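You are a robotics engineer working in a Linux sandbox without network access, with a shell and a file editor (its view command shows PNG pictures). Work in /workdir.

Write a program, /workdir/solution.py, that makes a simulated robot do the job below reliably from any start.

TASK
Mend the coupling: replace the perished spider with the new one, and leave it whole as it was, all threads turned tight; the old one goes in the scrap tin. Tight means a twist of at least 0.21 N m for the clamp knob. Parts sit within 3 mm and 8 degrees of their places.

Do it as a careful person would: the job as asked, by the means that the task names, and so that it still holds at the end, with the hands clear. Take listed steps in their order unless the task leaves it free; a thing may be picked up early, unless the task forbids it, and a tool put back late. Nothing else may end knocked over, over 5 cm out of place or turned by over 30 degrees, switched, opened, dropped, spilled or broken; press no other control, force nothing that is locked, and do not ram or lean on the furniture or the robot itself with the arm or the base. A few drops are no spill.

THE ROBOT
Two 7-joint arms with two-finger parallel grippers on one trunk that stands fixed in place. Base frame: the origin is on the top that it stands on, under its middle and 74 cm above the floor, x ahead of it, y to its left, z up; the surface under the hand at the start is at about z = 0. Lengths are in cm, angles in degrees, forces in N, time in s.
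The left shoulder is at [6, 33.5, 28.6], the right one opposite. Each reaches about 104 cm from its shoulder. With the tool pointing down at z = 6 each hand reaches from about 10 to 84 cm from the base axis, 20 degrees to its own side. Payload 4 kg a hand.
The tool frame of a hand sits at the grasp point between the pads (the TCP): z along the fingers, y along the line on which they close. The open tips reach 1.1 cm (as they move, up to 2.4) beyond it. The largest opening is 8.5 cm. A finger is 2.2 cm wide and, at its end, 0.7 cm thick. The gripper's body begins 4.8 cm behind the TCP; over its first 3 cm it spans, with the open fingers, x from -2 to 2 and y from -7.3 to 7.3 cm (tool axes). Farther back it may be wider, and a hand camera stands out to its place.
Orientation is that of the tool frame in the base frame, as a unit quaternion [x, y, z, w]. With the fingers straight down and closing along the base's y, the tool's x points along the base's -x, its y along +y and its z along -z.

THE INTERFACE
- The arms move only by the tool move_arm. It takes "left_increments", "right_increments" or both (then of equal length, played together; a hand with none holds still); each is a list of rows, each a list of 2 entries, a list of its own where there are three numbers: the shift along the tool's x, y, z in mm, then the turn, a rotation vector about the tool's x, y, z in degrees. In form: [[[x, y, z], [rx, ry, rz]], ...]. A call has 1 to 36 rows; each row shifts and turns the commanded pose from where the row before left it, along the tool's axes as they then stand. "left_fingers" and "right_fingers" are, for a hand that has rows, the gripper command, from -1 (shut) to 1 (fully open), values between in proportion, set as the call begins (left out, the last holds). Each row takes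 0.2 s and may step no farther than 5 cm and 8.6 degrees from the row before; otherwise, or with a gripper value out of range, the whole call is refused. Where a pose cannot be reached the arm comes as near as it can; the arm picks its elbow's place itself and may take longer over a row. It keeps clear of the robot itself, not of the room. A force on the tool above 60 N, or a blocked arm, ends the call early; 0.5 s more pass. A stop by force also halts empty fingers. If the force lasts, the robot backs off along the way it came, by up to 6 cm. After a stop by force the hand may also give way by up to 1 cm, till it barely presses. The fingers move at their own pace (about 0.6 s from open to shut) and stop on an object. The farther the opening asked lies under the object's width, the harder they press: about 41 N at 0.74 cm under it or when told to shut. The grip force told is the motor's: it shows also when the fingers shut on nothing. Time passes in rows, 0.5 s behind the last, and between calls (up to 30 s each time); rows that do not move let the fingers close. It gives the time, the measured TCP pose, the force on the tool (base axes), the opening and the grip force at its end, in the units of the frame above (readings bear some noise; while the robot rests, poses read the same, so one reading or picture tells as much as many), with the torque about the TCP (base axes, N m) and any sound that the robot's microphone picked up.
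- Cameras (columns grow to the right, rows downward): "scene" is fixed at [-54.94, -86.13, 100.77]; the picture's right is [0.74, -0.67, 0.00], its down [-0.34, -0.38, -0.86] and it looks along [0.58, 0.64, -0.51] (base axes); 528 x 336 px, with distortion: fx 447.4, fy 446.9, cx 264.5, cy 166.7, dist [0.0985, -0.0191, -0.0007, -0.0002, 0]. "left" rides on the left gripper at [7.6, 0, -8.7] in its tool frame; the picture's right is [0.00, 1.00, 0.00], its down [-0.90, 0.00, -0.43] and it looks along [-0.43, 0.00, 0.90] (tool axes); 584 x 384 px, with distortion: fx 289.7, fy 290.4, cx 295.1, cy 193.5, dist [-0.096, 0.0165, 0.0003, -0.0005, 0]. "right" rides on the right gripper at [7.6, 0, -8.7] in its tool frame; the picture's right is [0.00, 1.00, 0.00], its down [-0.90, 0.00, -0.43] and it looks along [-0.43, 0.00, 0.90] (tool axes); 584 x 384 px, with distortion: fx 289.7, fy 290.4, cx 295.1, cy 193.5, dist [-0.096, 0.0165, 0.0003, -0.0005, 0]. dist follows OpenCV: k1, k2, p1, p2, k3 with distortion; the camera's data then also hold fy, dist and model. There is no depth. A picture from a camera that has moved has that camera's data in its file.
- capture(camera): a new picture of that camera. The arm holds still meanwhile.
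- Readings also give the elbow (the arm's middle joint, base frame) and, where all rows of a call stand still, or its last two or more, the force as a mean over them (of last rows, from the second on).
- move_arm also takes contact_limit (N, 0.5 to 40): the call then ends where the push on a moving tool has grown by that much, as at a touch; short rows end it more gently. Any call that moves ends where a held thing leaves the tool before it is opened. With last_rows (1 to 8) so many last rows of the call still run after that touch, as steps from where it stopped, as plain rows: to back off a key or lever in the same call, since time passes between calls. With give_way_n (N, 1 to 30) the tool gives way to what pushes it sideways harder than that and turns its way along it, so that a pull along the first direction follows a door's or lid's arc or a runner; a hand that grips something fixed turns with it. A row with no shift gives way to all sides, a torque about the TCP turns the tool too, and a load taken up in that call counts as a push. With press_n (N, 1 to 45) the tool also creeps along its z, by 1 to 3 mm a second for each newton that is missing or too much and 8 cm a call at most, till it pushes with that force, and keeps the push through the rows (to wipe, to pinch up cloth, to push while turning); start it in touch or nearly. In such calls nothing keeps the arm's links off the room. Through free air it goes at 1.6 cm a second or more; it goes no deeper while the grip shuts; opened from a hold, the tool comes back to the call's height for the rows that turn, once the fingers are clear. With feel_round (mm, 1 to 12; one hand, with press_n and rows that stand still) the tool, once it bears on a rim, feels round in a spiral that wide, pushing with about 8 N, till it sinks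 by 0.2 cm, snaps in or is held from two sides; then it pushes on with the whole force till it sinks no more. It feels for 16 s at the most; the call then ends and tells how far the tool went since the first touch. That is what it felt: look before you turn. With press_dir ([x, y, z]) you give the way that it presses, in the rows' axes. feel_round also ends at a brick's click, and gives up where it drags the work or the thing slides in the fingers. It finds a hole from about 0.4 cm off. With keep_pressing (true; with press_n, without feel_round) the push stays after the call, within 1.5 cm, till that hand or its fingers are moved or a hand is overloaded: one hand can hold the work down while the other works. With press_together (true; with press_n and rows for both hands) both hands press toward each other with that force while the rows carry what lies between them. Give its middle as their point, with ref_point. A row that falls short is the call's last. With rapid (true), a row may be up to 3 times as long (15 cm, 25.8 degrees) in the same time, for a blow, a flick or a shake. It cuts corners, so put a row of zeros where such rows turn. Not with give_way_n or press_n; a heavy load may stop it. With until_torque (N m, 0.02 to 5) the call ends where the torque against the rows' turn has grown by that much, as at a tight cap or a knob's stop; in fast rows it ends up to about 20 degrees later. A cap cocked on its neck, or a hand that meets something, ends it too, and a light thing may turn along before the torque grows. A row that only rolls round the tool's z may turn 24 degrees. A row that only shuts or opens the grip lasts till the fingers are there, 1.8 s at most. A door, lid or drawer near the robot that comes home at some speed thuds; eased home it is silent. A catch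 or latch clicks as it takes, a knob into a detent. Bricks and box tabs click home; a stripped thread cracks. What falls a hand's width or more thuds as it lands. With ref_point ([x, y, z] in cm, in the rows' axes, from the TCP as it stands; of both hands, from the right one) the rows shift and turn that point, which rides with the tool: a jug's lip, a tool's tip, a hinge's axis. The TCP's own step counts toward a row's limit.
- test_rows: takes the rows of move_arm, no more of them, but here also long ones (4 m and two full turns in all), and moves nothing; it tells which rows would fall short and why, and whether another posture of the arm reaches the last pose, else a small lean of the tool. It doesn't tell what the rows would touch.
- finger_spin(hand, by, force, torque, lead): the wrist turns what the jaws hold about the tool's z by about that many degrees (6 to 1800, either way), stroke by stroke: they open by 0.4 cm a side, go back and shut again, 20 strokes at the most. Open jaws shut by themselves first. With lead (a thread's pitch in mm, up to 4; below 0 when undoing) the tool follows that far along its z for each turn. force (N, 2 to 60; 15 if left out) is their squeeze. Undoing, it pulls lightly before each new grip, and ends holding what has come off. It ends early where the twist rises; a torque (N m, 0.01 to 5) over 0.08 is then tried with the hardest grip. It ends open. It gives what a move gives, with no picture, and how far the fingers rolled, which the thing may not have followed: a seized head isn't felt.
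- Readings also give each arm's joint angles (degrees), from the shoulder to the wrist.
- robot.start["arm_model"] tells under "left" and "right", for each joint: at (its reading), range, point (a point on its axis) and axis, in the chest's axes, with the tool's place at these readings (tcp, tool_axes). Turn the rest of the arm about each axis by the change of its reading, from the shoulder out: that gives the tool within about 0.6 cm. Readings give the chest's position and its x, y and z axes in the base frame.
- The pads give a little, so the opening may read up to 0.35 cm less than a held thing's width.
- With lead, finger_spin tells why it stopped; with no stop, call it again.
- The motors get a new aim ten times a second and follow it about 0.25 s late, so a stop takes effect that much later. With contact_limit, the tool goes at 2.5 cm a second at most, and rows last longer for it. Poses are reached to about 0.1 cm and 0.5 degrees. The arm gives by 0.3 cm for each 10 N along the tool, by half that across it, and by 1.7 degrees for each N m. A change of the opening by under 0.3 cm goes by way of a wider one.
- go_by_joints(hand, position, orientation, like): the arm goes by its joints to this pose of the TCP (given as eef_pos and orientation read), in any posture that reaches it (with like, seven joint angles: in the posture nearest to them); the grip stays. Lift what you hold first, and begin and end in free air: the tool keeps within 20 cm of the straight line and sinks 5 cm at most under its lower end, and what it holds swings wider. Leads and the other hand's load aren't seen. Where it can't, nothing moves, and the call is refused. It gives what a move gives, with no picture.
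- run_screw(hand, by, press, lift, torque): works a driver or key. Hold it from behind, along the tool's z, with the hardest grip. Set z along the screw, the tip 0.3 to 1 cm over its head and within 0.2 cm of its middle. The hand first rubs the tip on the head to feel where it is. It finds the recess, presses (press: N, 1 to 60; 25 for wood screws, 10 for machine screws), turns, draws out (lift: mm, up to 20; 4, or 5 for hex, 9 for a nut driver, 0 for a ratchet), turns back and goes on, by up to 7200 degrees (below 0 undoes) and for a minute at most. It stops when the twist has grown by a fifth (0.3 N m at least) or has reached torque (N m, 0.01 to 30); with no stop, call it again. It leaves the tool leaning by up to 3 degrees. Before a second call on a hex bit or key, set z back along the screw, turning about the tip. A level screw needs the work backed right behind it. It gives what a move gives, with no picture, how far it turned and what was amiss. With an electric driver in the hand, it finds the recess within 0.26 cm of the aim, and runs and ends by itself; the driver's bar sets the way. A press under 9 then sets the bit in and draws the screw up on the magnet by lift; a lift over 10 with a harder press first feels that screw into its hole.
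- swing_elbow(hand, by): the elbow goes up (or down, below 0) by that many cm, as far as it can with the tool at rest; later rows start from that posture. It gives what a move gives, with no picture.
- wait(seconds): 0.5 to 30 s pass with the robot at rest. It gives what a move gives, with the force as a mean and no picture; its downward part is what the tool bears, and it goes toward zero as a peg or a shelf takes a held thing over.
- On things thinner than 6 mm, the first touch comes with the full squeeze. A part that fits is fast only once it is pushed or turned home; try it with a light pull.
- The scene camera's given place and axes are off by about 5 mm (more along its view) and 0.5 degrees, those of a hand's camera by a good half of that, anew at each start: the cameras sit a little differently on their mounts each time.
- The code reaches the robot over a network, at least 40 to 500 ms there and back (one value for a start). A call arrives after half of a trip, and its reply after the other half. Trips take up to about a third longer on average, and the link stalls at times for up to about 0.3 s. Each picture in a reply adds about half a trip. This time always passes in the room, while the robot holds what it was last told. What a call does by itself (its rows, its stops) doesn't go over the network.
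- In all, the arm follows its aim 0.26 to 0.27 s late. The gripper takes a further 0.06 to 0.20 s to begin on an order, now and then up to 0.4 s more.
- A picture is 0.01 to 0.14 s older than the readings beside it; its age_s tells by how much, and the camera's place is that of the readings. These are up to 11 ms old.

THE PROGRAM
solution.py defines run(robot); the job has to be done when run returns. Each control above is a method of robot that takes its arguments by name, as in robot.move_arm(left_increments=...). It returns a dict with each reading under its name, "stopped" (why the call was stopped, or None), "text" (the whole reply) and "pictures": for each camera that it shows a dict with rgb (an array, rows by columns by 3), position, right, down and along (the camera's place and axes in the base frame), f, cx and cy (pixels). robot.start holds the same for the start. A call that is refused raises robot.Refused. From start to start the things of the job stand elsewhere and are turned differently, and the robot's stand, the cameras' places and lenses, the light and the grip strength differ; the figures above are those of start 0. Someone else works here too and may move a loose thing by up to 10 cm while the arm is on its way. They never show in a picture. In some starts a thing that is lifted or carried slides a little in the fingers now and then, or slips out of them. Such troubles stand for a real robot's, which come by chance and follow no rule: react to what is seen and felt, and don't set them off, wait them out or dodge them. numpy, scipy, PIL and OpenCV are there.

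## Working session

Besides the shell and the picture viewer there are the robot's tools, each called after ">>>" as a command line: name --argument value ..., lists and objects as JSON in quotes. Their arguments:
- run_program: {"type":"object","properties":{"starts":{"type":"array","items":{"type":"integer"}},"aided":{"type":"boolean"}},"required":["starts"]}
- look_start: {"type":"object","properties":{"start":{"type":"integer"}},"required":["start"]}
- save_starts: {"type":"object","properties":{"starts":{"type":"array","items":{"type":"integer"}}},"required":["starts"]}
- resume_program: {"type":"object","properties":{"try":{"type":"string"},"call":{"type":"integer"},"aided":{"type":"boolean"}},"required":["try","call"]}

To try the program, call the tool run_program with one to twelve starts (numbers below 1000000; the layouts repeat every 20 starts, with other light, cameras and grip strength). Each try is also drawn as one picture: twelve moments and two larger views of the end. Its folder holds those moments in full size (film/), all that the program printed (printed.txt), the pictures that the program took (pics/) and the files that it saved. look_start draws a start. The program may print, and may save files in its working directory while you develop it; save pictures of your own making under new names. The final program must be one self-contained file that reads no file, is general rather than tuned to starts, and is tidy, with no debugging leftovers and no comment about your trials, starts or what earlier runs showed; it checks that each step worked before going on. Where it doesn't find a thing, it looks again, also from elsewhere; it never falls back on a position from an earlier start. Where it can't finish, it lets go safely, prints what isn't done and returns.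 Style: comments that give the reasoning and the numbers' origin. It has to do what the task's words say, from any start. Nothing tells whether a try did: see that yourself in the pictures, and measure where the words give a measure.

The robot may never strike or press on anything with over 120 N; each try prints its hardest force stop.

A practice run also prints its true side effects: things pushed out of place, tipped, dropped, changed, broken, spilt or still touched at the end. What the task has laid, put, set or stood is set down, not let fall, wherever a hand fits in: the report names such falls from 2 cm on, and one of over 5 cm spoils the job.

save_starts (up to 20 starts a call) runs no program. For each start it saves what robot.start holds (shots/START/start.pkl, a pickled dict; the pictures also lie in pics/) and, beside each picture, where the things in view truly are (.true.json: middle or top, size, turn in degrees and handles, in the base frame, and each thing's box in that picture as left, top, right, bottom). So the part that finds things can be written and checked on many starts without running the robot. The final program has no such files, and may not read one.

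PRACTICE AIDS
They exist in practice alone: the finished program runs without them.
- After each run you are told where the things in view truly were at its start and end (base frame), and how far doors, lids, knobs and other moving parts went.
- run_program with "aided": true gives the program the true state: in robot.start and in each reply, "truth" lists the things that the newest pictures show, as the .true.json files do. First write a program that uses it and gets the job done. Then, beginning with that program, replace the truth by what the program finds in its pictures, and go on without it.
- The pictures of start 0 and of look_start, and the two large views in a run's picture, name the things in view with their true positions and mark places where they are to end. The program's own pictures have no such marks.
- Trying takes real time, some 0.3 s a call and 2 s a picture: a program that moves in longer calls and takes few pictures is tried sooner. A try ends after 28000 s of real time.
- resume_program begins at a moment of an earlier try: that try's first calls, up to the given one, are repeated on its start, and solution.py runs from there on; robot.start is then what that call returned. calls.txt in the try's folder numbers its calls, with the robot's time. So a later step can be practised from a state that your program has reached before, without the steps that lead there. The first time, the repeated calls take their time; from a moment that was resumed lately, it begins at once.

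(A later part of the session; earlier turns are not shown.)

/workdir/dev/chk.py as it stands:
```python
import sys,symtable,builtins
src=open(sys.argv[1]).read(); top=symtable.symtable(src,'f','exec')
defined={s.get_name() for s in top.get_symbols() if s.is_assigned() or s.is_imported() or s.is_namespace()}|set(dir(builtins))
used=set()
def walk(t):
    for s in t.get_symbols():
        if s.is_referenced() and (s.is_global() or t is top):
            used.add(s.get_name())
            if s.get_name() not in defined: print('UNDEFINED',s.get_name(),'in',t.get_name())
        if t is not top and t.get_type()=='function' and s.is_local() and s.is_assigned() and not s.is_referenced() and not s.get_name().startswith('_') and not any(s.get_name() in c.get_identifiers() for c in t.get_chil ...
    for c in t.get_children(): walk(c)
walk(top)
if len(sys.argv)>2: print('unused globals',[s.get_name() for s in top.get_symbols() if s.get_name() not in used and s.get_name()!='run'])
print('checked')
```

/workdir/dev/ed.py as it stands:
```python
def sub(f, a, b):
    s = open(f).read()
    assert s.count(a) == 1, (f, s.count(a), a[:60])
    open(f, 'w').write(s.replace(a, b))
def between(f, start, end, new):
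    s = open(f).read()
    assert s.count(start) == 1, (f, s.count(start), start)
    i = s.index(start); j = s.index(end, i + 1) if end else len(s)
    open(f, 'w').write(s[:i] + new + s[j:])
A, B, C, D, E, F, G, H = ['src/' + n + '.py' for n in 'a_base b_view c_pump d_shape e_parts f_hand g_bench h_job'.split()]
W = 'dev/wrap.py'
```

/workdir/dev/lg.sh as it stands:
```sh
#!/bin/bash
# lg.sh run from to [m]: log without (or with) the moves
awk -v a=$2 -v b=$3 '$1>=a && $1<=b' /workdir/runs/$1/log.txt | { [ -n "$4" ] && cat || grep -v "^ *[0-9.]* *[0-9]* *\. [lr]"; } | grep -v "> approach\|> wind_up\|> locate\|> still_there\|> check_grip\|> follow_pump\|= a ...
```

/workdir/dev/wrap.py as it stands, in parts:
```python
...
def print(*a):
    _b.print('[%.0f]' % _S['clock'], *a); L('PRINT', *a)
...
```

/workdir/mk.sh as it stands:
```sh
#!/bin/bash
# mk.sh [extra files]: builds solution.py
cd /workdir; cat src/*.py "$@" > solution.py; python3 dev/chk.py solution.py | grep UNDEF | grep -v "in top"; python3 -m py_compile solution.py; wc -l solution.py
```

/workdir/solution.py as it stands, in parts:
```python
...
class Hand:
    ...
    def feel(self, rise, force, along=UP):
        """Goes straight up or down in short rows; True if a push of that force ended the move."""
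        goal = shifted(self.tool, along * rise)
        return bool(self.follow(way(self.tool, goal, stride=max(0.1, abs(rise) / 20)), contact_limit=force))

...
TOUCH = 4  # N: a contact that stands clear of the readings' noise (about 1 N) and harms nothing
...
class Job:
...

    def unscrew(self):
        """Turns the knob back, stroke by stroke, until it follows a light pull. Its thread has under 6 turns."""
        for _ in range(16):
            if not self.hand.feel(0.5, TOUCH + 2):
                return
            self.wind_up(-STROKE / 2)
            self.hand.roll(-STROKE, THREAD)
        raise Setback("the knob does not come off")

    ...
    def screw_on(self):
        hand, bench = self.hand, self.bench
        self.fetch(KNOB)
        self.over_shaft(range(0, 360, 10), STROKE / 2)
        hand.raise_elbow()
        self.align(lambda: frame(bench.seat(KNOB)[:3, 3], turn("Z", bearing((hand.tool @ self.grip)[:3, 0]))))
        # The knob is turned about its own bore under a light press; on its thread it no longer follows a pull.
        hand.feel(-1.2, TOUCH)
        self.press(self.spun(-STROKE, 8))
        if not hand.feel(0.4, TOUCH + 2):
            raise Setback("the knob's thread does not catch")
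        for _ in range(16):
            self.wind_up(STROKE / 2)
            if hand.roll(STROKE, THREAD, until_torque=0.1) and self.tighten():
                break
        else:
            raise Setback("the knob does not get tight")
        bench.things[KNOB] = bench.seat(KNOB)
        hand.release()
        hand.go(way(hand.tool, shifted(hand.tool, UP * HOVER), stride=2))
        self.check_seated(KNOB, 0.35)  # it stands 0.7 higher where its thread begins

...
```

```bash
cd /workdir; for s in 102 107; do echo == $s; grep "pulley hub\|PRINT\|inspect\|still_there" runs/022_start$s/log.txt | awk '/> put_aside pulley/{f=1} /> screw_on/{f=0} f' | grep "still_there True\|still_there False\|PRINT\|< inspect" | sed 's/  */ /g' | cut -c1-110; done; cat > tmp/e.py <<'EOF'
exec(open('dev/ed.py').read())
sub(H, '''    def unscrew(self):
        """Turns the knob back, stroke by stroke, until it follows a light pull. Its thread has under 6 turns."""
        for _ in range(16):
            if not self.hand.feel(0.5, TOUCH + 2):
                return
''', '''    def on_thread(self):
        """Whether the knob resists a light pull. The arm's give and its joints' play swallow the first 0.4 cm."""
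        return self.hand.feel(0.9, TOUCH + 2)

    def unscrew(self):
        """Turns the knob back, stroke by stroke, until it comes free. Its thread has 6 turns, which is 11 strokes."""
        for _ in range(16):
            if not self.on_thread():
                return
''')
sub(H, "if not hand.feel(0.4, TOUCH + 2):", "if not self.on_thread():")
EOF
python3 tmp/e.py; ./mk.sh; sed -n '/def screw_on/,/def tighten/p' solution.py
```

```text
== 102
 263.4 136 < still_there True [34.48 23.96 11.42] yaw 90.6 tilt 0.0 cpu 2.7
 294.3 147 < still_there True [42.53 49.87 3.46] yaw 135.6 tilt 0.0 cpu 2.0
 302.0 151 < still_there True [34.47 23.94 9.93] yaw 0.1 tilt 0.0 cpu 0.5
 306.4 155 < still_there True [34.45 23.96 9.91] yaw 0.1 tilt 0.0 cpu 0.4
 327.4 166 < still_there True [41.9 2.8 2.82] yaw 136.8 tilt 0.0 cpu 0.8
 339.6 172 < still_there True [42.04 2.85 2.51] yaw 14.7 tilt 0.0 cpu 0.7
 345.1 176 < still_there True [41.85 2.83 2.83] yaw 136.9 tilt 0.0 cpu 1.2
 345.1 177 < still_there True [42.08 2.78 2.61] yaw 74.6 tilt 0.0 cpu 0.6
 352.6 181 < still_there True [24.7 0.55 2.2 ] yaw 32.4 tilt 0.0 cpu 0.5
 383.4 197 < still_there True [34.6 23.95 10.11] yaw 60.9 tilt 0.0 cpu 0.4
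 389.9 201 < still_there False [42.53 49.87 3.46] yaw 135.6 tilt 0.0 cpu 1.9
 389.9 201 PRINT Trying again: the pulley hub is not where it was expected.
 401.7 208 < inspect True [34.7 55.47 3.36] yaw 19.6 tilt 0.0 cpu 33.7
 436.4 212 < still_there True [34.69 55.39 3.39] yaw 54.1 tilt 0.0 cpu 1.7
 472.5 228 < still_there True [34.51 23.92 11.4 ] yaw 88.7 tilt 0.0 cpu 1.6
 479.6 232 < still_there True [34.51 42.13 2.58] yaw 62.3 tilt 0.0 cpu 0.5
 514.2 247 PRINT Trying again: the knob's thread does not catch.
 537.5 262 < inspect True [34.45 23.98 15.34] yaw 38.5 tilt 0.0 cpu 21.0
 562.9 266 < still_there True [34.38 23.98 15.26] yaw 39.1 tilt 0.0 cpu 0.9
 732.8 358 PRINT The knob is tightened to 0.41 N m.
 736.0 361 < still_there True [34.43 24.06 14.54] yaw 2.5 tilt 0.0 cpu 0.9
 741.6 365 < still_there True [41.9 2.85 2.84] yaw 136.8 tilt 0.0 cpu 1.1
 741.6 366 < still_there True [42.12 2.82 2.55] yaw 74.7 tilt 0.0 cpu 0.7
 748.2 369 PRINT The coupling is mended.
 748.2 369 PRINT calls 369 views 61 cpu 117
== 107
 277.0 130 < still_there True [29.57 28.95 11.48] yaw 90.6 tilt 0.0 cpu 2.9
 309.4 141 < still_there True [27.26 56.81 3.43] yaw 150.8 tilt 0.0 cpu 1.9
 317.8 145 < still_there True [29.53 28.96 9.98] yaw -0.1 tilt 0.0 cpu 0.4
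 323.3 149 < still_there True [29.53 28.94 10.02] yaw -0.0 tilt 0.0 cpu 0.5
 342.3 157 < still_there True [37.91 8.92 2.81] yaw 0.2 tilt 0.0 cpu 1.1
 355.4 163 < still_there True [37.92 8.86 2.55] yaw -0.1 tilt 0.0 cpu 0.5
 361.3 167 < still_there True [37.93 8.94 2.81] yaw -0.0 tilt 0.0 cpu 1.2
 361.3 168 < still_there True [37.94 8.83 2.6 ] yaw -0.4 tilt 0.0 cpu 0.5
 370.0 172 < still_there True [20.39 15.18 2.27] yaw 21.8 tilt 0.0 cpu 0.4
 401.6 186 < still_there True [29.5 28.94 10.09] yaw 60.0 tilt 0.0 cpu 0.4
 409.8 190 < still_there False [27.26 56.81 3.43] yaw 150.8 tilt 0.0 cpu 1.9
 409.8 190 PRINT Trying again: the pulley hub is not where it was expected.
 423.4 197 < inspect True [19.37 58.69 3.36] yaw 32.4 tilt 0.0 cpu 16.5
 446.2 201 < still_there True [19.45 58.65 3.49] yaw 153.7 tilt 0.0 cpu 1.7
 486.6 218 < still_there True [29.52 28.96 11.45] yaw 91.4 tilt 0.0 cpu 1.6
 494.8 222 < still_there True [31.4 47.08 2.64] yaw 127.7 tilt 0.0 cpu 0.5
 667.9 301 PRINT The knob is tightened to 0.38 N m.
 671.1 304 < still_there True [29.53 29.03 14.65] yaw 32.5 tilt 0.0 cpu 0.9
 678.0 308 < still_there True [37.96 8.94 2.81] yaw 0.0 tilt 0.0 cpu 1.3
 678.0 309 < still_there True [37.95 8.85 2.56] yaw 59.6 tilt 0.0 cpu 0.7
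 685.9 312 PRINT The coupling is mended.
 685.9 312 PRINT calls 312 views 51 cpu 70
1612 solution.py
    def screw_on(self):
        hand, bench = self.hand, self.bench
        self.fetch(KNOB)
        self.over_shaft(range(0, 360, 10), STROKE / 2)
        hand.raise_elbow()
        self.align(lambda: frame(bench.seat(KNOB)[:3, 3], turn("Z", bearing((hand.tool @ self.grip)[:3, 0]))))
        # The knob is turned about its own bore under a light press; on its thread it no longer follows a pull.
        hand.feel(-1.2, TOUCH)
        self.press(self.spun(-STROKE, 8))
        if not self.on_thread():
            raise Setback("the knob's thread does not catch")
        for _ in range(16):
            self.wind_up(STROKE / 2)
            if hand.roll(STROKE, THREAD, until_torque=0.1) and self.tighten():
                break
        else:
            raise Setback("the knob does not get tight")
        bench.things[KNOB] = bench.seat(KNOB)
        hand.release()
        hand.go(way(hand.tool, shifted(hand.tool, UP * HOVER), stride=2))
        self.check_seated(KNOB, 0.35)  # it stands 0.7 higher where its thread begins

    def tighten(self):
```

```bash
cd /workdir; ./mk.sh dev/wrap.py
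```

```text
1703 solution.py
```

>>> run_program --starts '[200,203,206,209,210,211,212,215,217,218,228,234]'

```text
start 200: the program ran to its end; ended at 618 s after 297 calls; force stops 0; side effects: none; picture: runs/023_start200/film.png
truly, at the start (base frame, cm): new spider middle [21.8, 7.4, 2.1], turned 24.0 degrees; pulley hub middle [29.5, 29.0, 11.3], turned -90.0 degrees; clamp knob middle [29.5, 29.0, 14.6], turned -90.0 degrees; perished spider middle [29.5, 29.0, 9.9], turned -90.0 degrees; cpl scrap top [38.0, 9.0, 1.8], turned -90.0 degrees; lid middle [62.5, -8.0, 17.3], turned -90.0 degrees; scrap tin middle [38.0, 9.0, 2.8], turned -90.0 degrees; coupling leaflet middle [56.7, 23.5, 13.3], turned -91.0 degrees; spray can middle [62.5, -8.0, 8.9], turned -90.0 degrees; oil pump middle [29.5, 29.0, 7.8], turned -90.0 degrees
truly, at the end (base frame, cm): new spider middle [29.4, 29.0, 9.9], turned -31.0 degrees; pulley hub middle [29.4, 29.0, 11.3], turned -91.0 degrees; clamp knob middle [29.5, 29.0, 14.6], turned -49.0 degrees; perished spider middle [37.9, 9.0, 2.5], turned -89.0 degrees; cpl scrap top [38.0, 9.0, 1.8], turned -90.0 degrees; oil pump middle [29.5, 29.0, 7.8], turned -90.0 degrees; coupling board middle [29.5, 29.0, 1.3], turned -90.0 degrees; lid middle [62.5, -8.0, 17.3], turned -90.0 degrees; coupling leaflet middle [56.7, 23.5, 13.3], turned -91.0 degrees; ear defenders middle [56.5, -24.0, 4.1], turned -110.0 degrees; scrap tin middle [38.0, 9.0, 2.8], turned -90.0 degrees; spray can middle [62.5, -8.0, 8.9], turned -90.0 degrees
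[602] The knob is tightened to 0.40 N m.
[618] The coupling is mended.
[618] calls 297 views 48 cpu 56

start 203: the program ran to its end; ended at 652 s after 307 calls; force stops 0; side effects: none; picture: runs/023_start203/film.png
truly, at the start (base frame, cm): new spider middle [24.0, 6.1, 2.1], turned -30.0 degrees; pulley hub middle [29.5, 29.0, 11.3], turned -90.0 degrees; clamp knob middle [29.5, 29.0, 14.6], turned -90.0 degrees; perished spider middle [29.5, 29.0, 9.9], turned -90.0 degrees; cpl scrap top [38.0, 9.0, 1.8], turned -90.0 degrees; lid middle [62.5, -8.0, 17.3], turned -90.0 degrees; coupling leaflet middle [58.0, 34.8, 13.3], turned -90.0 degrees; oil pump middle [29.5, 29.0, 7.8], turned -90.0 degrees; coupling board middle [29.5, 29.0, 1.3], turned -90.0 degrees; scrap tin middle [38.0, 9.0, 2.8], turned -90.0 degrees; flask cup middle [61.5, 87.0, 23.2], turned -90.0 degrees; spray can middle [62.5, -8.0, 8.9], turned -90.0 degrees
truly, at the end (base frame, cm): new spider middle [29.5, 28.9, 9.9], turned 30.0 degrees; pulley hub middle [29.5, 28.9, 11.3], turned -90.0 degrees; clamp knob middle [29.5, 29.0, 14.6], turned -52.0 degrees; perished spider middle [37.9, 9.0, 2.5], turned -91.0 degrees; cpl scrap top [38.0, 9.0, 1.8], turned -90.0 degrees; oil pump middle [29.5, 29.0, 7.8], turned -90.0 degrees; coupling board middle [29.5, 29.0, 1.3], turned -90.0 degrees; lid middle [62.5, -8.0, 17.3], turned -90.0 degrees; ear defenders middle [56.5, -24.0, 4.1], turned -110.0 degrees; coupling leaflet middle [58.0, 34.8, 13.3], turned -90.0 degrees; scrap tin middle [38.0, 9.0, 2.8], turned -90.0 degrees; spray can middle [62.5, -8.0, 8.9], turned -90.0 degrees
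[634] The knob is tightened to 0.43 N m.
[651] The coupling is mended.
[651] calls 307 views 50 cpu 58

start 206: the program ran to its end; ended at 651 s after 306 calls; force stops 0; side effects: none; picture: runs/023_start206/film.png
truly, at the start (base frame, cm): new spider middle [21.9, 13.7, 2.1], turned -88.0 degrees; pulley hub middle [29.5, 29.0, 11.3], turned -90.0 degrees; clamp knob middle [29.5, 29.0, 14.6], turned -90.0 degrees; perished spider middle [29.5, 29.0, 9.9], turned -90.0 degrees; cpl scrap top [38.0, 9.0, 1.8], turned -90.0 degrees; lid middle [62.5, -8.0, 17.3], turned -90.0 degrees; scrap tin middle [38.0, 9.0, 2.8], turned -90.0 degrees; oil pump middle [29.5, 29.0, 7.8], turned -90.0 degrees; coupling leaflet middle [57.1, 23.8, 13.3], turned -88.0 degrees; spray can middle [62.5, -8.0, 8.9], turned -90.0 degrees; coupling board middle [29.5, 29.0, 1.3], turned -90.0 degrees
truly, at the end (base frame, cm): new spider middle [29.5, 28.9, 9.9], turned -90.0 degrees; pulley hub middle [29.5, 28.9, 11.3], turned -90.0 degrees; clamp knob middle [29.5, 29.0, 14.6], turned -51.0 degrees; perished spider middle [38.1, 8.9, 2.5], turned -91.0 degrees; cpl scrap top [38.0, 9.0, 1.8], turned -90.0 degrees; oil pump middle [29.5, 29.0, 7.8], turned -90.0 degrees; coupling board middle [29.5, 29.0, 1.3], turned -90.0 degrees; lid middle [62.5, -8.0, 17.3], turned -90.0 degrees; ear defenders middle [56.5, -24.0, 4.1], turned -110.0 degrees; coupling leaflet middle [57.1, 23.8, 13.3], turned -88.0 degrees; scrap tin middle [38.0, 9.0, 2.8], turned -90.0 degrees; spray can middle [62.5, -8.0, 8.9], turned -90.0 degrees
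[633] The knob is tightened to 0.39 N m.
[650] The coupling is mended.
[650] calls 306 views 48 cpu 55

start 209: the program ran to its end; ended at 564 s after 312 calls; force stops 0; side effects: none; picture: runs/023_start209/film.png
truly, at the start (base frame, cm): new spider middle [21.6, 8.2, 2.1], turned 4.0 degrees; pulley hub middle [29.5, 29.0, 11.3], turned -90.0 degrees; clamp knob middle [29.5, 29.0, 14.6], turned -90.0 degrees; perished spider middle [29.5, 29.0, 9.9], turned -90.0 degrees; cpl scrap top [38.0, 9.0, 1.8], turned -90.0 degrees; scrap tin middle [38.0, 9.0, 2.8], turned -90.0 degrees; lid middle [62.5, -8.0, 17.3], turned -90.0 degrees; oil pump middle [29.5, 29.0, 7.8], turned -90.0 degrees; spray can middle [62.5, -8.0, 8.9], turned -90.0 degrees; coupling board middle [29.5, 29.0, 1.3], turned -90.0 degrees; coupling leaflet middle [58.7, 35.2, 13.3], turned -90.0 degrees
truly, at the end (base frame, cm): new spider middle [29.5, 29.0, 9.9], turned -30.0 degrees; pulley hub middle [29.5, 29.0, 11.3], turned -89.0 degrees; clamp knob middle [29.5, 29.0, 14.6], turned -67.0 degrees; perished spider middle [37.8, 9.3, 2.5], turned -90.0 degrees; cpl scrap top [38.0, 9.0, 1.8], turned -90.0 degrees; oil pump middle [29.5, 29.0, 7.8], turned -90.0 degrees; coupling board middle [29.5, 29.0, 1.3], turned -90.0 degrees; lid middle [62.5, -8.0, 17.3], turned -90.0 degrees; ear defenders middle [56.5, -24.0, 4.1], turned -110.0 degrees; coupling leaflet middle [58.7, 35.2, 13.3], turned -90.0 degrees; scrap tin middle [38.0, 9.0, 2.8], turned -90.0 degrees; spray can middle [62.5, -8.0, 8.9], turned -90.0 degrees
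[550] The knob is tightened to 0.48 N m.
[564] The coupling is mended.
[564] calls 312 views 48 cpu 55

start 210: the program ran to its end; ended at 641 s after 339 calls; force stops 0; side effects: none; picture: runs/023_start210/film.png
truly, at the start (base frame, cm): new spider middle [27.5, 1.3, 2.1], turned 81.0 degrees; pulley hub middle [29.5, 29.0, 11.3], turned -90.0 degrees; clamp knob middle [29.5, 29.0, 14.6], turned -90.0 degrees; perished spider middle [29.5, 29.0, 9.9], turned -90.0 degrees; cpl scrap top [38.0, 9.0, 1.8], turned -90.0 degrees; lid middle [62.5, -8.0, 17.3], turned -90.0 degrees; coupling leaflet middle [57.4, 22.5, 13.3], turned -89.0 degrees; scrap tin middle [38.0, 9.0, 2.8], turned -90.0 degrees; spray can middle [62.5, -8.0, 8.9], turned -90.0 degrees; flask cup middle [61.5, 87.0, 23.2], turned -90.0 degrees; enamel mug middle [57.5, 76.0, 4.0], turned -140.0 degrees; oil pump middle [29.5, 29.0, 7.8], turned -90.0 degrees; vacuum flask middle [61.5, 87.0, 12.7], turned -90.0 degrees; ear defenders middle [56.5, -24.0, 4.1], turned -110.0 degrees
truly, at the end (base frame, cm): new spider middle [29.5, 29.0, 9.9], turned 90.0 degrees; pulley hub middle [29.4, 28.9, 11.3], turned -91.0 degrees; clamp knob middle [29.5, 29.0, 14.6], turned -53.0 degrees; perished spider middle [38.1, 8.9, 2.5], turned -90.0 degrees; cpl scrap top [38.0, 9.0, 1.8], turned -90.0 degrees; oil pump middle [29.5, 29.0, 7.8], turned -90.0 degrees; coupling board middle [29.5, 29.0, 1.3], turned -90.0 degrees; lid middle [62.5, -8.0, 17.3], turned -90.0 degrees; ear defenders middle [56.5, -24.0, 4.1], turned -110.0 degrees; coupling leaflet middle [57.4, 22.5, 13.3], turned -89.0 degrees; scrap tin middle [38.0, 9.0, 2.8], turned -90.0 degrees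; spray can middle [62.5, -8.0, 8.9], turned -90.0 degrees
[343] Trying again: the new spider has left the fingers.
[626] The knob is tightened to 0.48 N m.
[640] The coupling is mended.
[640] calls 339 views 56 cpu 65

start 211: the program ran to its end; ended at 579 s after 298 calls; force stops 0; side effects: none; picture: runs/023_start211/film.png
truly, at the start (base frame, cm): new spider middle [24.8, 3.0, 2.1], turned 131.0 degrees; pulley hub middle [29.5, 29.0, 11.3], turned -90.0 degrees; clamp knob middle [29.5, 29.0, 14.6], turned -90.0 degrees; perished spider middle [29.5, 29.0, 9.9], turned -90.0 degrees; cpl scrap top [38.0, 9.0, 1.8], turned -90.0 degrees; scrap tin middle [38.0, 9.0, 2.8], turned -90.0 degrees; lid middle [62.5, -8.0, 17.3], turned -90.0 degrees; oil pump middle [29.5, 29.0, 7.8], turned -90.0 degrees; spray can middle [62.5, -8.0, 8.9], turned -90.0 degrees; coupling board middle [29.5, 29.0, 1.3], turned -90.0 degrees; coupling leaflet middle [56.6, 33.6, 13.3], turned -91.0 degrees; ear defenders middle [56.5, -24.0, 4.1], turned -110.0 degrees
truly, at the end (base frame, cm): new spider middle [29.5, 29.0, 9.9], turned 149.0 degrees; pulley hub middle [29.5, 29.0, 11.3], turned -92.0 degrees; clamp knob middle [29.5, 29.0, 14.6], turned -51.0 degrees; perished spider middle [37.8, 9.1, 2.5], turned -90.0 degrees; cpl scrap top [38.0, 9.0, 1.8], turned -90.0 degrees; oil pump middle [29.5, 29.0, 7.8], turned -90.0 degrees; coupling board middle [29.5, 29.0, 1.3], turned -90.0 degrees; lid middle [62.5, -8.0, 17.3], turned -90.0 degrees; coupling leaflet middle [56.6, 33.6, 13.3], turned -91.0 degrees; ear defenders middle [56.5, -24.0, 4.1], turned -110.0 degrees; scrap tin middle [38.0, 9.0, 2.8], turned -90.0 degrees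; spray can middle [62.5, -8.0, 8.9], turned -90.0 degrees
[564] The knob is tightened to 0.42 N m.
[579] The coupling is mended.
[579] calls 298 views 48 cpu 57

start 212: the program ran to its end; ended at 645 s after 297 calls; force stops 0; side effects: none; picture: runs/023_start212/film.png
truly, at the start (base frame, cm): new spider middle [26.5, 17.5, 2.1], turned -63.0 degrees; pulley hub middle [29.5, 29.0, 11.3], turned -90.0 degrees; clamp knob middle [29.5, 29.0, 14.6], turned -90.0 degrees; perished spider middle [29.5, 29.0, 9.9], turned -90.0 degrees; cpl scrap top [38.0, 9.0, 1.8], turned -90.0 degrees; lid middle [62.5, -8.0, 17.3], turned -90.0 degrees; scrap tin middle [38.0, 9.0, 2.8], turned -90.0 degrees; oil pump middle [29.5, 29.0, 7.8], turned -90.0 degrees; coupling board middle [29.5, 29.0, 1.3], turned -90.0 degrees; coupling leaflet middle [57.2, 25.2, 13.3], turned -93.0 degrees; spray can middle [62.5, -8.0, 8.9], turned -90.0 degrees
truly, at the end (base frame, cm): new spider middle [29.5, 29.0, 9.9], turned 29.0 degrees; pulley hub middle [29.5, 29.0, 11.3], turned -91.0 degrees; clamp knob middle [29.5, 29.0, 14.6], turned -164.0 degrees; perished spider middle [38.0, 9.0, 2.5], turned -90.0 degrees; cpl scrap top [38.0, 9.0, 1.8], turned -90.0 degrees; oil pump middle [29.5, 29.0, 7.8], turned -90.0 degrees; coupling board middle [29.5, 29.0, 1.3], turned -90.0 degrees; lid middle [62.5, -8.0, 17.3], turned -90.0 degrees; ear defenders middle [56.5, -24.0, 4.1], turned -110.0 degrees; coupling leaflet middle [57.2, 25.2, 13.3], turned -93.0 degrees; scrap tin middle [38.0, 9.0, 2.8], turned -90.0 degrees; spray can middle [62.5, -8.0, 8.9], turned -90.0 degrees
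[627] The knob is tightened to 0.43 N m.
[644] The coupling is mended.
[644] calls 297 views 48 cpu 57

start 215: the program ran to its end; ended at 572 s after 308 calls; force stops 0; side effects: none; picture: runs/023_start215/film.png
truly, at the start (base frame, cm): new spider middle [21.5, 16.3, 2.1], turned 76.0 degrees; pulley hub middle [29.5, 29.0, 11.3], turned -90.0 degrees; clamp knob middle [29.5, 29.0, 14.6], turned -90.0 degrees; perished spider middle [29.5, 29.0, 9.9], turned -90.0 degrees; cpl scrap top [38.0, 9.0, 1.8], turned -90.0 degrees; scrap tin middle [38.0, 9.0, 2.8], turned -90.0 degrees; lid middle [62.5, -8.0, 17.3], turned -90.0 degrees; spray can middle [62.5, -8.0, 8.9], turned -90.0 degrees; oil pump middle [29.5, 29.0, 7.8], turned -90.0 degrees; coupling leaflet middle [57.8, 27.7, 13.3], turned -90.0 degrees; coupling board middle [29.5, 29.0, 1.3], turned -90.0 degrees; ear defenders middle [56.5, -24.0, 4.1], turned -110.0 degrees
truly, at the end (base frame, cm): new spider middle [29.4, 29.0, 9.9], turned 89.0 degrees; pulley hub middle [29.5, 29.0, 11.3], turned -91.0 degrees; clamp knob middle [29.5, 29.0, 14.6], turned -50.0 degrees; perished spider middle [37.9, 9.0, 2.5], turned -90.0 degrees; cpl scrap top [38.0, 9.0, 1.8], turned -90.0 degrees; oil pump middle [29.5, 29.0, 7.8], turned -90.0 degrees; coupling board middle [29.5, 29.0, 1.3], turned -90.0 degrees; lid middle [62.5, -8.0, 17.3], turned -90.0 degrees; ear defenders middle [56.5, -24.0, 4.1], turned -110.0 degrees; coupling leaflet middle [57.8, 27.7, 13.3], turned -90.0 degrees; scrap tin middle [38.0, 9.0, 2.8], turned -90.0 degrees; spray can middle [62.5, -8.0, 8.9], turned -90.0 degrees
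[558] The knob is tightened to 0.44 N m.
[572] The coupling is mended.
[572] calls 308 views 49 cpu 59

start 217: the program ran to its end; ended at 610 s after 288 calls; force stops 0; side effects: none; picture: runs/023_start217/film.png
truly, at the start (base frame, cm): new spider middle [22.8, 15.4, 2.1], turned 161.0 degrees; pulley hub middle [29.5, 29.0, 11.3], turned -90.0 degrees; clamp knob middle [29.5, 29.0, 14.6], turned -90.0 degrees; perished spider middle [29.5, 29.0, 9.9], turned -90.0 degrees; cpl scrap top [38.0, 9.0, 1.8], turned -90.0 degrees; lid middle [62.5, -8.0, 17.3], turned -90.0 degrees; scrap tin middle [38.0, 9.0, 2.8], turned -90.0 degrees; spray can middle [62.5, -8.0, 8.9], turned -90.0 degrees; oil pump middle [29.5, 29.0, 7.8], turned -90.0 degrees; coupling leaflet middle [57.6, 27.7, 13.3], turned -89.0 degrees; ear defenders middle [56.5, -24.0, 4.1], turned -110.0 degrees; coupling board middle [29.5, 29.0, 1.3], turned -90.0 degrees
truly, at the end (base frame, cm): new spider middle [29.5, 29.0, 9.9], turned 150.0 degrees; pulley hub middle [29.5, 29.0, 11.3], turned -90.0 degrees; clamp knob middle [29.5, 29.0, 14.6], turned -49.0 degrees; perished spider middle [38.0, 8.8, 2.5], turned -90.0 degrees; cpl scrap top [38.0, 9.0, 1.8], turned -90.0 degrees; oil pump middle [29.5, 29.0, 7.8], turned -90.0 degrees; coupling board middle [29.5, 29.0, 1.3], turned -90.0 degrees; lid middle [62.5, -8.0, 17.3], turned -90.0 degrees; ear defenders middle [56.5, -24.0, 4.1], turned -110.0 degrees; coupling leaflet middle [57.6, 27.7, 13.3], turned -89.0 degrees; scrap tin middle [38.0, 9.0, 2.8], turned -90.0 degrees; spray can middle [62.5, -8.0, 8.9], turned -90.0 degrees
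[594] The knob is tightened to 0.46 N m.
[609] The coupling is mended.
[609] calls 288 views 48 cpu 55

start 218: the program ran to its end; ended at 611 s after 316 calls; force stops 0; side effects: none; picture: runs/023_start218/film.png
truly, at the start (base frame, cm): new spider middle [19.1, 20.7, 2.1], turned -24.0 degrees; pulley hub middle [29.5, 29.0, 11.3], turned -90.0 degrees; clamp knob middle [29.5, 29.0, 14.6], turned -90.0 degrees; perished spider middle [29.5, 29.0, 9.9], turned -90.0 degrees; cpl scrap top [38.0, 9.0, 1.8], turned -90.0 degrees; scrap tin middle [38.0, 9.0, 2.8], turned -90.0 degrees; lid middle [62.5, -8.0, 17.3], turned -90.0 degrees; spray can middle [62.5, -8.0, 8.9], turned -90.0 degrees; oil pump middle [29.5, 29.0, 7.8], turned -90.0 degrees; coupling leaflet middle [58.1, 26.9, 13.3], turned -92.0 degrees; coupling board middle [29.5, 29.0, 1.3], turned -90.0 degrees; ear defenders middle [56.5, -24.0, 4.1], turned -110.0 degrees
truly, at the end (base frame, cm): new spider middle [29.5, 29.0, 9.9], turned -30.0 degrees; pulley hub middle [29.5, 29.1, 11.3], turned -90.0 degrees; clamp knob middle [29.5, 29.0, 14.6], turned -50.0 degrees; perished spider middle [38.1, 9.0, 2.5], turned -90.0 degrees; cpl scrap top [38.0, 9.0, 1.8], turned -90.0 degrees; oil pump middle [29.5, 29.0, 7.8], turned -90.0 degrees; coupling board middle [29.5, 29.0, 1.3], turned -90.0 degrees; lid middle [62.5, -8.0, 17.3], turned -90.0 degrees; ear defenders middle [56.5, -24.0, 4.1], turned -110.0 degrees; coupling leaflet middle [58.1, 26.9, 13.3], turned -92.0 degrees; scrap tin middle [38.0, 9.0, 2.8], turned -90.0 degrees; spray can middle [62.5, -8.0, 8.9], turned -90.0 degrees
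[348] Trying again: the new spider is not where it was expected.
[596] The knob is tightened to 0.39 N m.
[611] The coupling is mended.
[611] calls 316 views 51 cpu 59

start 228: the program ran to its end; ended at 619 s after 296 calls; force stops 0; side effects: none; picture: runs/023_start228/film.png
truly, at the start (base frame, cm): new spider middle [28.5, -38.2, 2.1], turned 76.0 degrees; pulley hub middle [34.5, -26.0, 11.3], turned -90.0 degrees; clamp knob middle [34.5, -26.0, 14.6], turned -90.0 degrees; perished spider middle [34.5, -26.0, 9.9], turned -90.0 degrees; cpl scrap top [38.5, -51.1, 1.8], turned 19.0 degrees; scrap tin middle [38.5, -51.1, 2.8], turned 19.0 degrees; lid middle [67.5, -63.0, 17.3], turned -90.0 degrees; oil pump middle [34.5, -26.0, 7.8], turned -90.0 degrees; coupling leaflet middle [61.9, -29.5, 13.3], turned -91.0 degrees; spray can middle [67.5, -63.0, 8.9], turned -90.0 degrees; coupling board middle [34.5, -26.0, 1.3], turned -90.0 degrees
truly, at the end (base frame, cm): new spider middle [34.5, -26.0, 9.9], turned 149.0 degrees; pulley hub middle [34.4, -26.0, 11.3], turned -91.0 degrees; clamp knob middle [34.5, -26.0, 14.6], turned -48.0 degrees; perished spider middle [38.5, -51.1, 2.5], turned -165.0 degrees; cpl scrap top [38.5, -51.1, 1.8], turned 19.0 degrees; oil pump middle [34.5, -26.0, 7.8], turned -90.0 degrees; coupling board middle [34.5, -26.0, 1.3], turned -90.0 degrees; flask cup middle [66.5, 32.0, 23.2], turned -90.0 degrees; coupling leaflet middle [61.9, -29.5, 13.3], turned -91.0 degrees; vacuum flask middle [66.5, 32.0, 12.7], turned -90.0 degrees; scrap tin middle [38.5, -51.1, 2.8], turned 19.0 degrees; enamel mug middle [62.5, 21.0, 4.0], turned -140.0 degrees
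[601] The knob is tightened to 0.42 N m.
[618] The coupling is mended.
[618] calls 296 views 46 cpu 53

start 234: the program ran to its end; ended at 679 s after 313 calls; force stops 0; side effects: none; picture: runs/023_start234/film.png
truly, at the start (base frame, cm): new spider middle [21.1, -33.2, 2.1], turned 103.0 degrees; pulley hub middle [29.5, -21.0, 11.3], turned -90.0 degrees; clamp knob middle [29.5, -21.0, 14.6], turned -90.0 degrees; perished spider middle [29.5, -21.0, 9.9], turned -90.0 degrees; cpl scrap top [35.3, -43.9, 1.8], turned 50.0 degrees; lid middle [62.5, -58.0, 17.3], turned -90.0 degrees; scrap tin middle [35.3, -43.9, 2.8], turned 50.0 degrees; spray can middle [62.5, -58.0, 8.9], turned -90.0 degrees; coupling leaflet middle [56.8, -19.9, 13.3], turned -90.0 degrees; ear defenders middle [56.5, -74.0, 4.1], turned -110.0 degrees; oil pump middle [29.5, -21.0, 7.8], turned -90.0 degrees; coupling board middle [29.5, -21.0, 1.3], turned -90.0 degrees
truly, at the end (base frame, cm): new spider middle [29.5, -21.0, 9.9], turned 149.0 degrees; pulley hub middle [29.5, -21.1, 11.3], turned -91.0 degrees; clamp knob middle [29.5, -21.0, 14.6], turned 170.0 degrees; perished spider middle [35.5, -44.1, 2.5], turned -135.0 degrees; cpl scrap top [35.3, -43.9, 1.8], turned 50.0 degrees; flask cup middle [61.5, 37.0, 23.2], turned -90.0 degrees; oil pump middle [29.5, -21.0, 7.8], turned -90.0 degrees; coupling board middle [29.5, -21.0, 1.3], turned -90.0 degrees; coupling leaflet middle [56.8, -19.9, 13.3], turned -90.0 degrees; vacuum flask middle [61.5, 37.0, 12.7], turned -90.0 degrees; scrap tin middle [35.3, -43.9, 2.8], turned 50.0 degrees; enamel mug middle [57.5, 26.0, 4.0], turned -140.0 degrees
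[661] The knob is tightened to 0.49 N m.
[678] The coupling is mended.
[678] calls 313 views 47 cpu 52
```

```bash
cd /workdir; W=200 dev/lg.sh 023_start210 325 400 m | grep -v "recognise\|view" | head -34; echo; grep "new spider\|PRINT\|< inspect" runs/023_start218/log.txt | grep "< inspect\|PRINT" | cut -c1-120; cat > tmp/ends.py <<'EOF'
import sys,glob,cv2,numpy as np
ims=[]
for r in sorted(glob.glob('runs/%s_*'%sys.argv[1])):
    f=sorted(glob.glob(r+'/pics/*.png'))
    f=[x for x in f if 'scene' not in x]
    print(r,len(f),f[-3:],sorted(glob.glob(r+'/film/*'))[-2:]); break
EOF
python3 tmp/ends.py 023
```

```text
 325.8 175 . l 1 {'fingers': 0.57} [27.39 1.29 8.28] yaw 141 lean [ 0.2 -0.2] f [ 0.2 0. -1. ] tz 0.01 w 6.68 q7 -44 el [25 21 64] 
 325.8 176 < still_there True [27.53 1.26 2.2 ] yaw 50.6 tilt 0.0
 327.4 177 . l 1 [27.62 1.29 7.41] yaw 141 lean [-0.2 0.2] f [0. 0.9 0.1] tz -0.01 w 6.68 q7 -44 el [26 20 63] 
 332.4 178 . l 22 {'contact_limit': 4} [27.59 1.3 4.01] yaw 141 lean [-0.2 0.2] f [-0.1 -0.4 0.7] tz -0.02 w 6.68 q7 -47 el [27 18 62] 
 333.3 179 . l 1 [27.6 1.3 4.03] yaw 141 lean [-0.2 0.2] f [-0.1 -0.4 0.3] tz 0.02 w 6.68 q7 -47 el [27 18 62] 
 334.1 180 . l 1 [27.53 1.2 4.04] yaw 141 lean [-0.2 0.2] f [ 0.3 -0.5 -0.7] tz 0.01 w 6.68 q7 -47 el [27 18 62] 
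 335.3 181 . l 1 {'fingers': 0.06} [27.53 1.2 4.03] yaw 141 lean [-0.2 0.2] f [ 0.4 -0.7 -0.8] tz 0.0 w 5.27 q7 -47 el [27 18 62] 
 340.4 182 . l 22 {'contact_limit': 12} [27.46 1.22 7.05] yaw 141 lean [-0.2 0.2] f [ 0.4 0.2 -0.6] tz 0.03 w 5.27 q7 -44 el [26 20 63] 
 340.4 183 < check_grip grip [-0.08 -0. 1.9 ] axis [ 0. 0. -1.] world [27.39 1.27 5.15] yaw 50.3 tilt 0.3
 340.4 183 > over_shaft
 342.9 185 . l 16 [27.42 1.43 18.3 ] yaw 141 lean [-0.4 -0.2] f [ 0.3 0.2 -0.1] tz -0.01 w 4.79 q7 -35 el [21 27 67] STOP6: the held thing left the tool; the commanded pose is now the measured one hea
 342.9 185 PRINT Trying again: the new spider has left the fingers.
 342.9 185 > fit_on_shaft new spider 60.276963114077766
 342.9 185 > fetch new spider
 342.9 185 > pick new spider
 342.9 185 > inspect new spider
 345.8 187 . l 11 [27.43 1.51 19.43] yaw -173 lean [-0. 0.3] f [-1.1 -0.4 1.6] tz 0.01 w 4.52 q7 -73 el [18 26 69] 
 345.8 187 < approach [27.36 1.47 19.5 ] lean [ 0. -0.]
 347.1 188 . l 1 {'fingers': 1.0} [27.43 1.51 19.42] yaw -173 lean [-0. 0.3] f [0. 0. 0.2] tz 0.0 w 8.54 q7 -73 el [18 26 69] 
 351.0 191 . l 15 [27.35 1.42 19.53] yaw 107 lean [ 0.2 -0.5] f [ 0. -0.8 -0.3] tz 0.02 w 8.54 q7 -5 el [22 28 67] 
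 351.0 191 < approach [27.36 1.47 19.5 ] lean [ 0. -0.]
 351.0 192 < inspect True [26.31 0.01 4.08] yaw -35.0 tilt 82.3
 351.0 192 < locate [26.31 0.01 4.08] yaw -35.0 tilt 82.3
 351.0 192 > close_on new spider
 361.9 194 . l 32 [29.22 -1.13 9.31] yaw -118 lean [-4.8 37.5] f [-0.8 -0.2 -0.9] tz -0.02 w 8.54 q7 -94 el [35 19 56] 
 361.9 194 < approach [27.37 0.14 5.48] lean [-4.6 37.07] (5.3, False)
 363.1 195 . l 1 {'fingers': 0.57} [29.21 -1.13 9.38] yaw -118 lean [-4.8 37.5] f [-0.1 0.7 0.1] tz -0.01 w 6.7 q7 -94 el [35 19 56] 
 363.1 196 < still_there True [26.22 -0.13 4.05] yaw -39.1 tilt 89.9
 371.7 198 . l 36 [23.99 0.75 19.42] yaw 84 lean [ 7. -31.5] f [ 0.1 0.3 -0.3] tz -0.02 w 6.7 q7 -30 el [16 19 67] 
 374.5 199 . l 11 [23.13 1.11 9.09] yaw 60 lean [ 9.1 -42.3] f [-0.5 -0.1 -1. ] tz 0.01 w 6.7 q7 -36 el [16 5 59] 
 374.5 199 < approach [25.05 -0.38 5.33] lean [ 9.02 -41.93] (5.3, False)
 375.3 200 . l 1 {'fingers': 0.57} [23.15 1.13 9.1 ] yaw 60 lean [ 8.9 -42.2] f [ 0.1 0.4 -0.4] tz -0.03 w 6.7 q7 -36 el [16 5 59] 
 375.3 201 < still_there True [26.2 -0.12 4.05] yaw -40.5 tilt 89.5
 376.7 202 . l 1 [23.71 0.69 8.4 ] yaw 60 lean [ 9.1 -42.2] f [ 0.8 0.1 -0.2] tz 0.0 w 6.7 q7 -36 el [17 5 58] 

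  54.0   34   < inspect True [19.09 20.69  2.03] yaw 5.7 tilt 0.0 cpu 5.7
  75.4   46   < inspect False None cpu 4.4
  87.4   52   < inspect True [38.01  8.91  2.81] yaw -0.1 tilt 0.0 cpu 4.7
 348.2  180 PRINT Trying again: the new spider is not where it was expected.
 358.3  187         < inspect True [21.49 15.75  2.03] yaw 5.5 tilt 0.0 cpu 3.3
 596.1  305     PRINT The knob is tightened to 0.39 N m.
 611.1  316 PRINT The coupling is mended.
 611.1  316 PRINT calls 316 views 51 cpu 59
runs/023_start200 50 ['runs/023_start200/pics/336_left.png', 'runs/023_start200/pics/337_left.png', 'runs/023_start200/pics/341_left.png'] ['runs/023_start200/film/10_524s.png', 'runs/023_start200/film/11_618s.png']
```

```bash
cd /workdir; cat > tmp/ends.py <<'EOF'
import sys,glob,cv2,json,numpy as np
ims=[]
for r in sorted(glob.glob('runs/%s_*'%sys.argv[1])):
    im=cv2.imread(sorted(f for f in glob.glob(r+'/pics/*.png') if 'scene' not in f)[-1])
    im=cv2.resize(im,(400,263),interpolation=cv2.INTER_AREA); cv2.putText(im,r.split('_')[-1],(4,14),0,0.5,(0,255,255),1); ims.append(im)
while len(ims)%4: ims.append(ims[0]*0)
cv2.imwrite('tmp/ends.png',np.vstack([np.hstack(ims[i:i+4]) for i in range(0,len(ims),4)]))
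EOF
python3 tmp/ends.py 023
```

```text
(no output)
```

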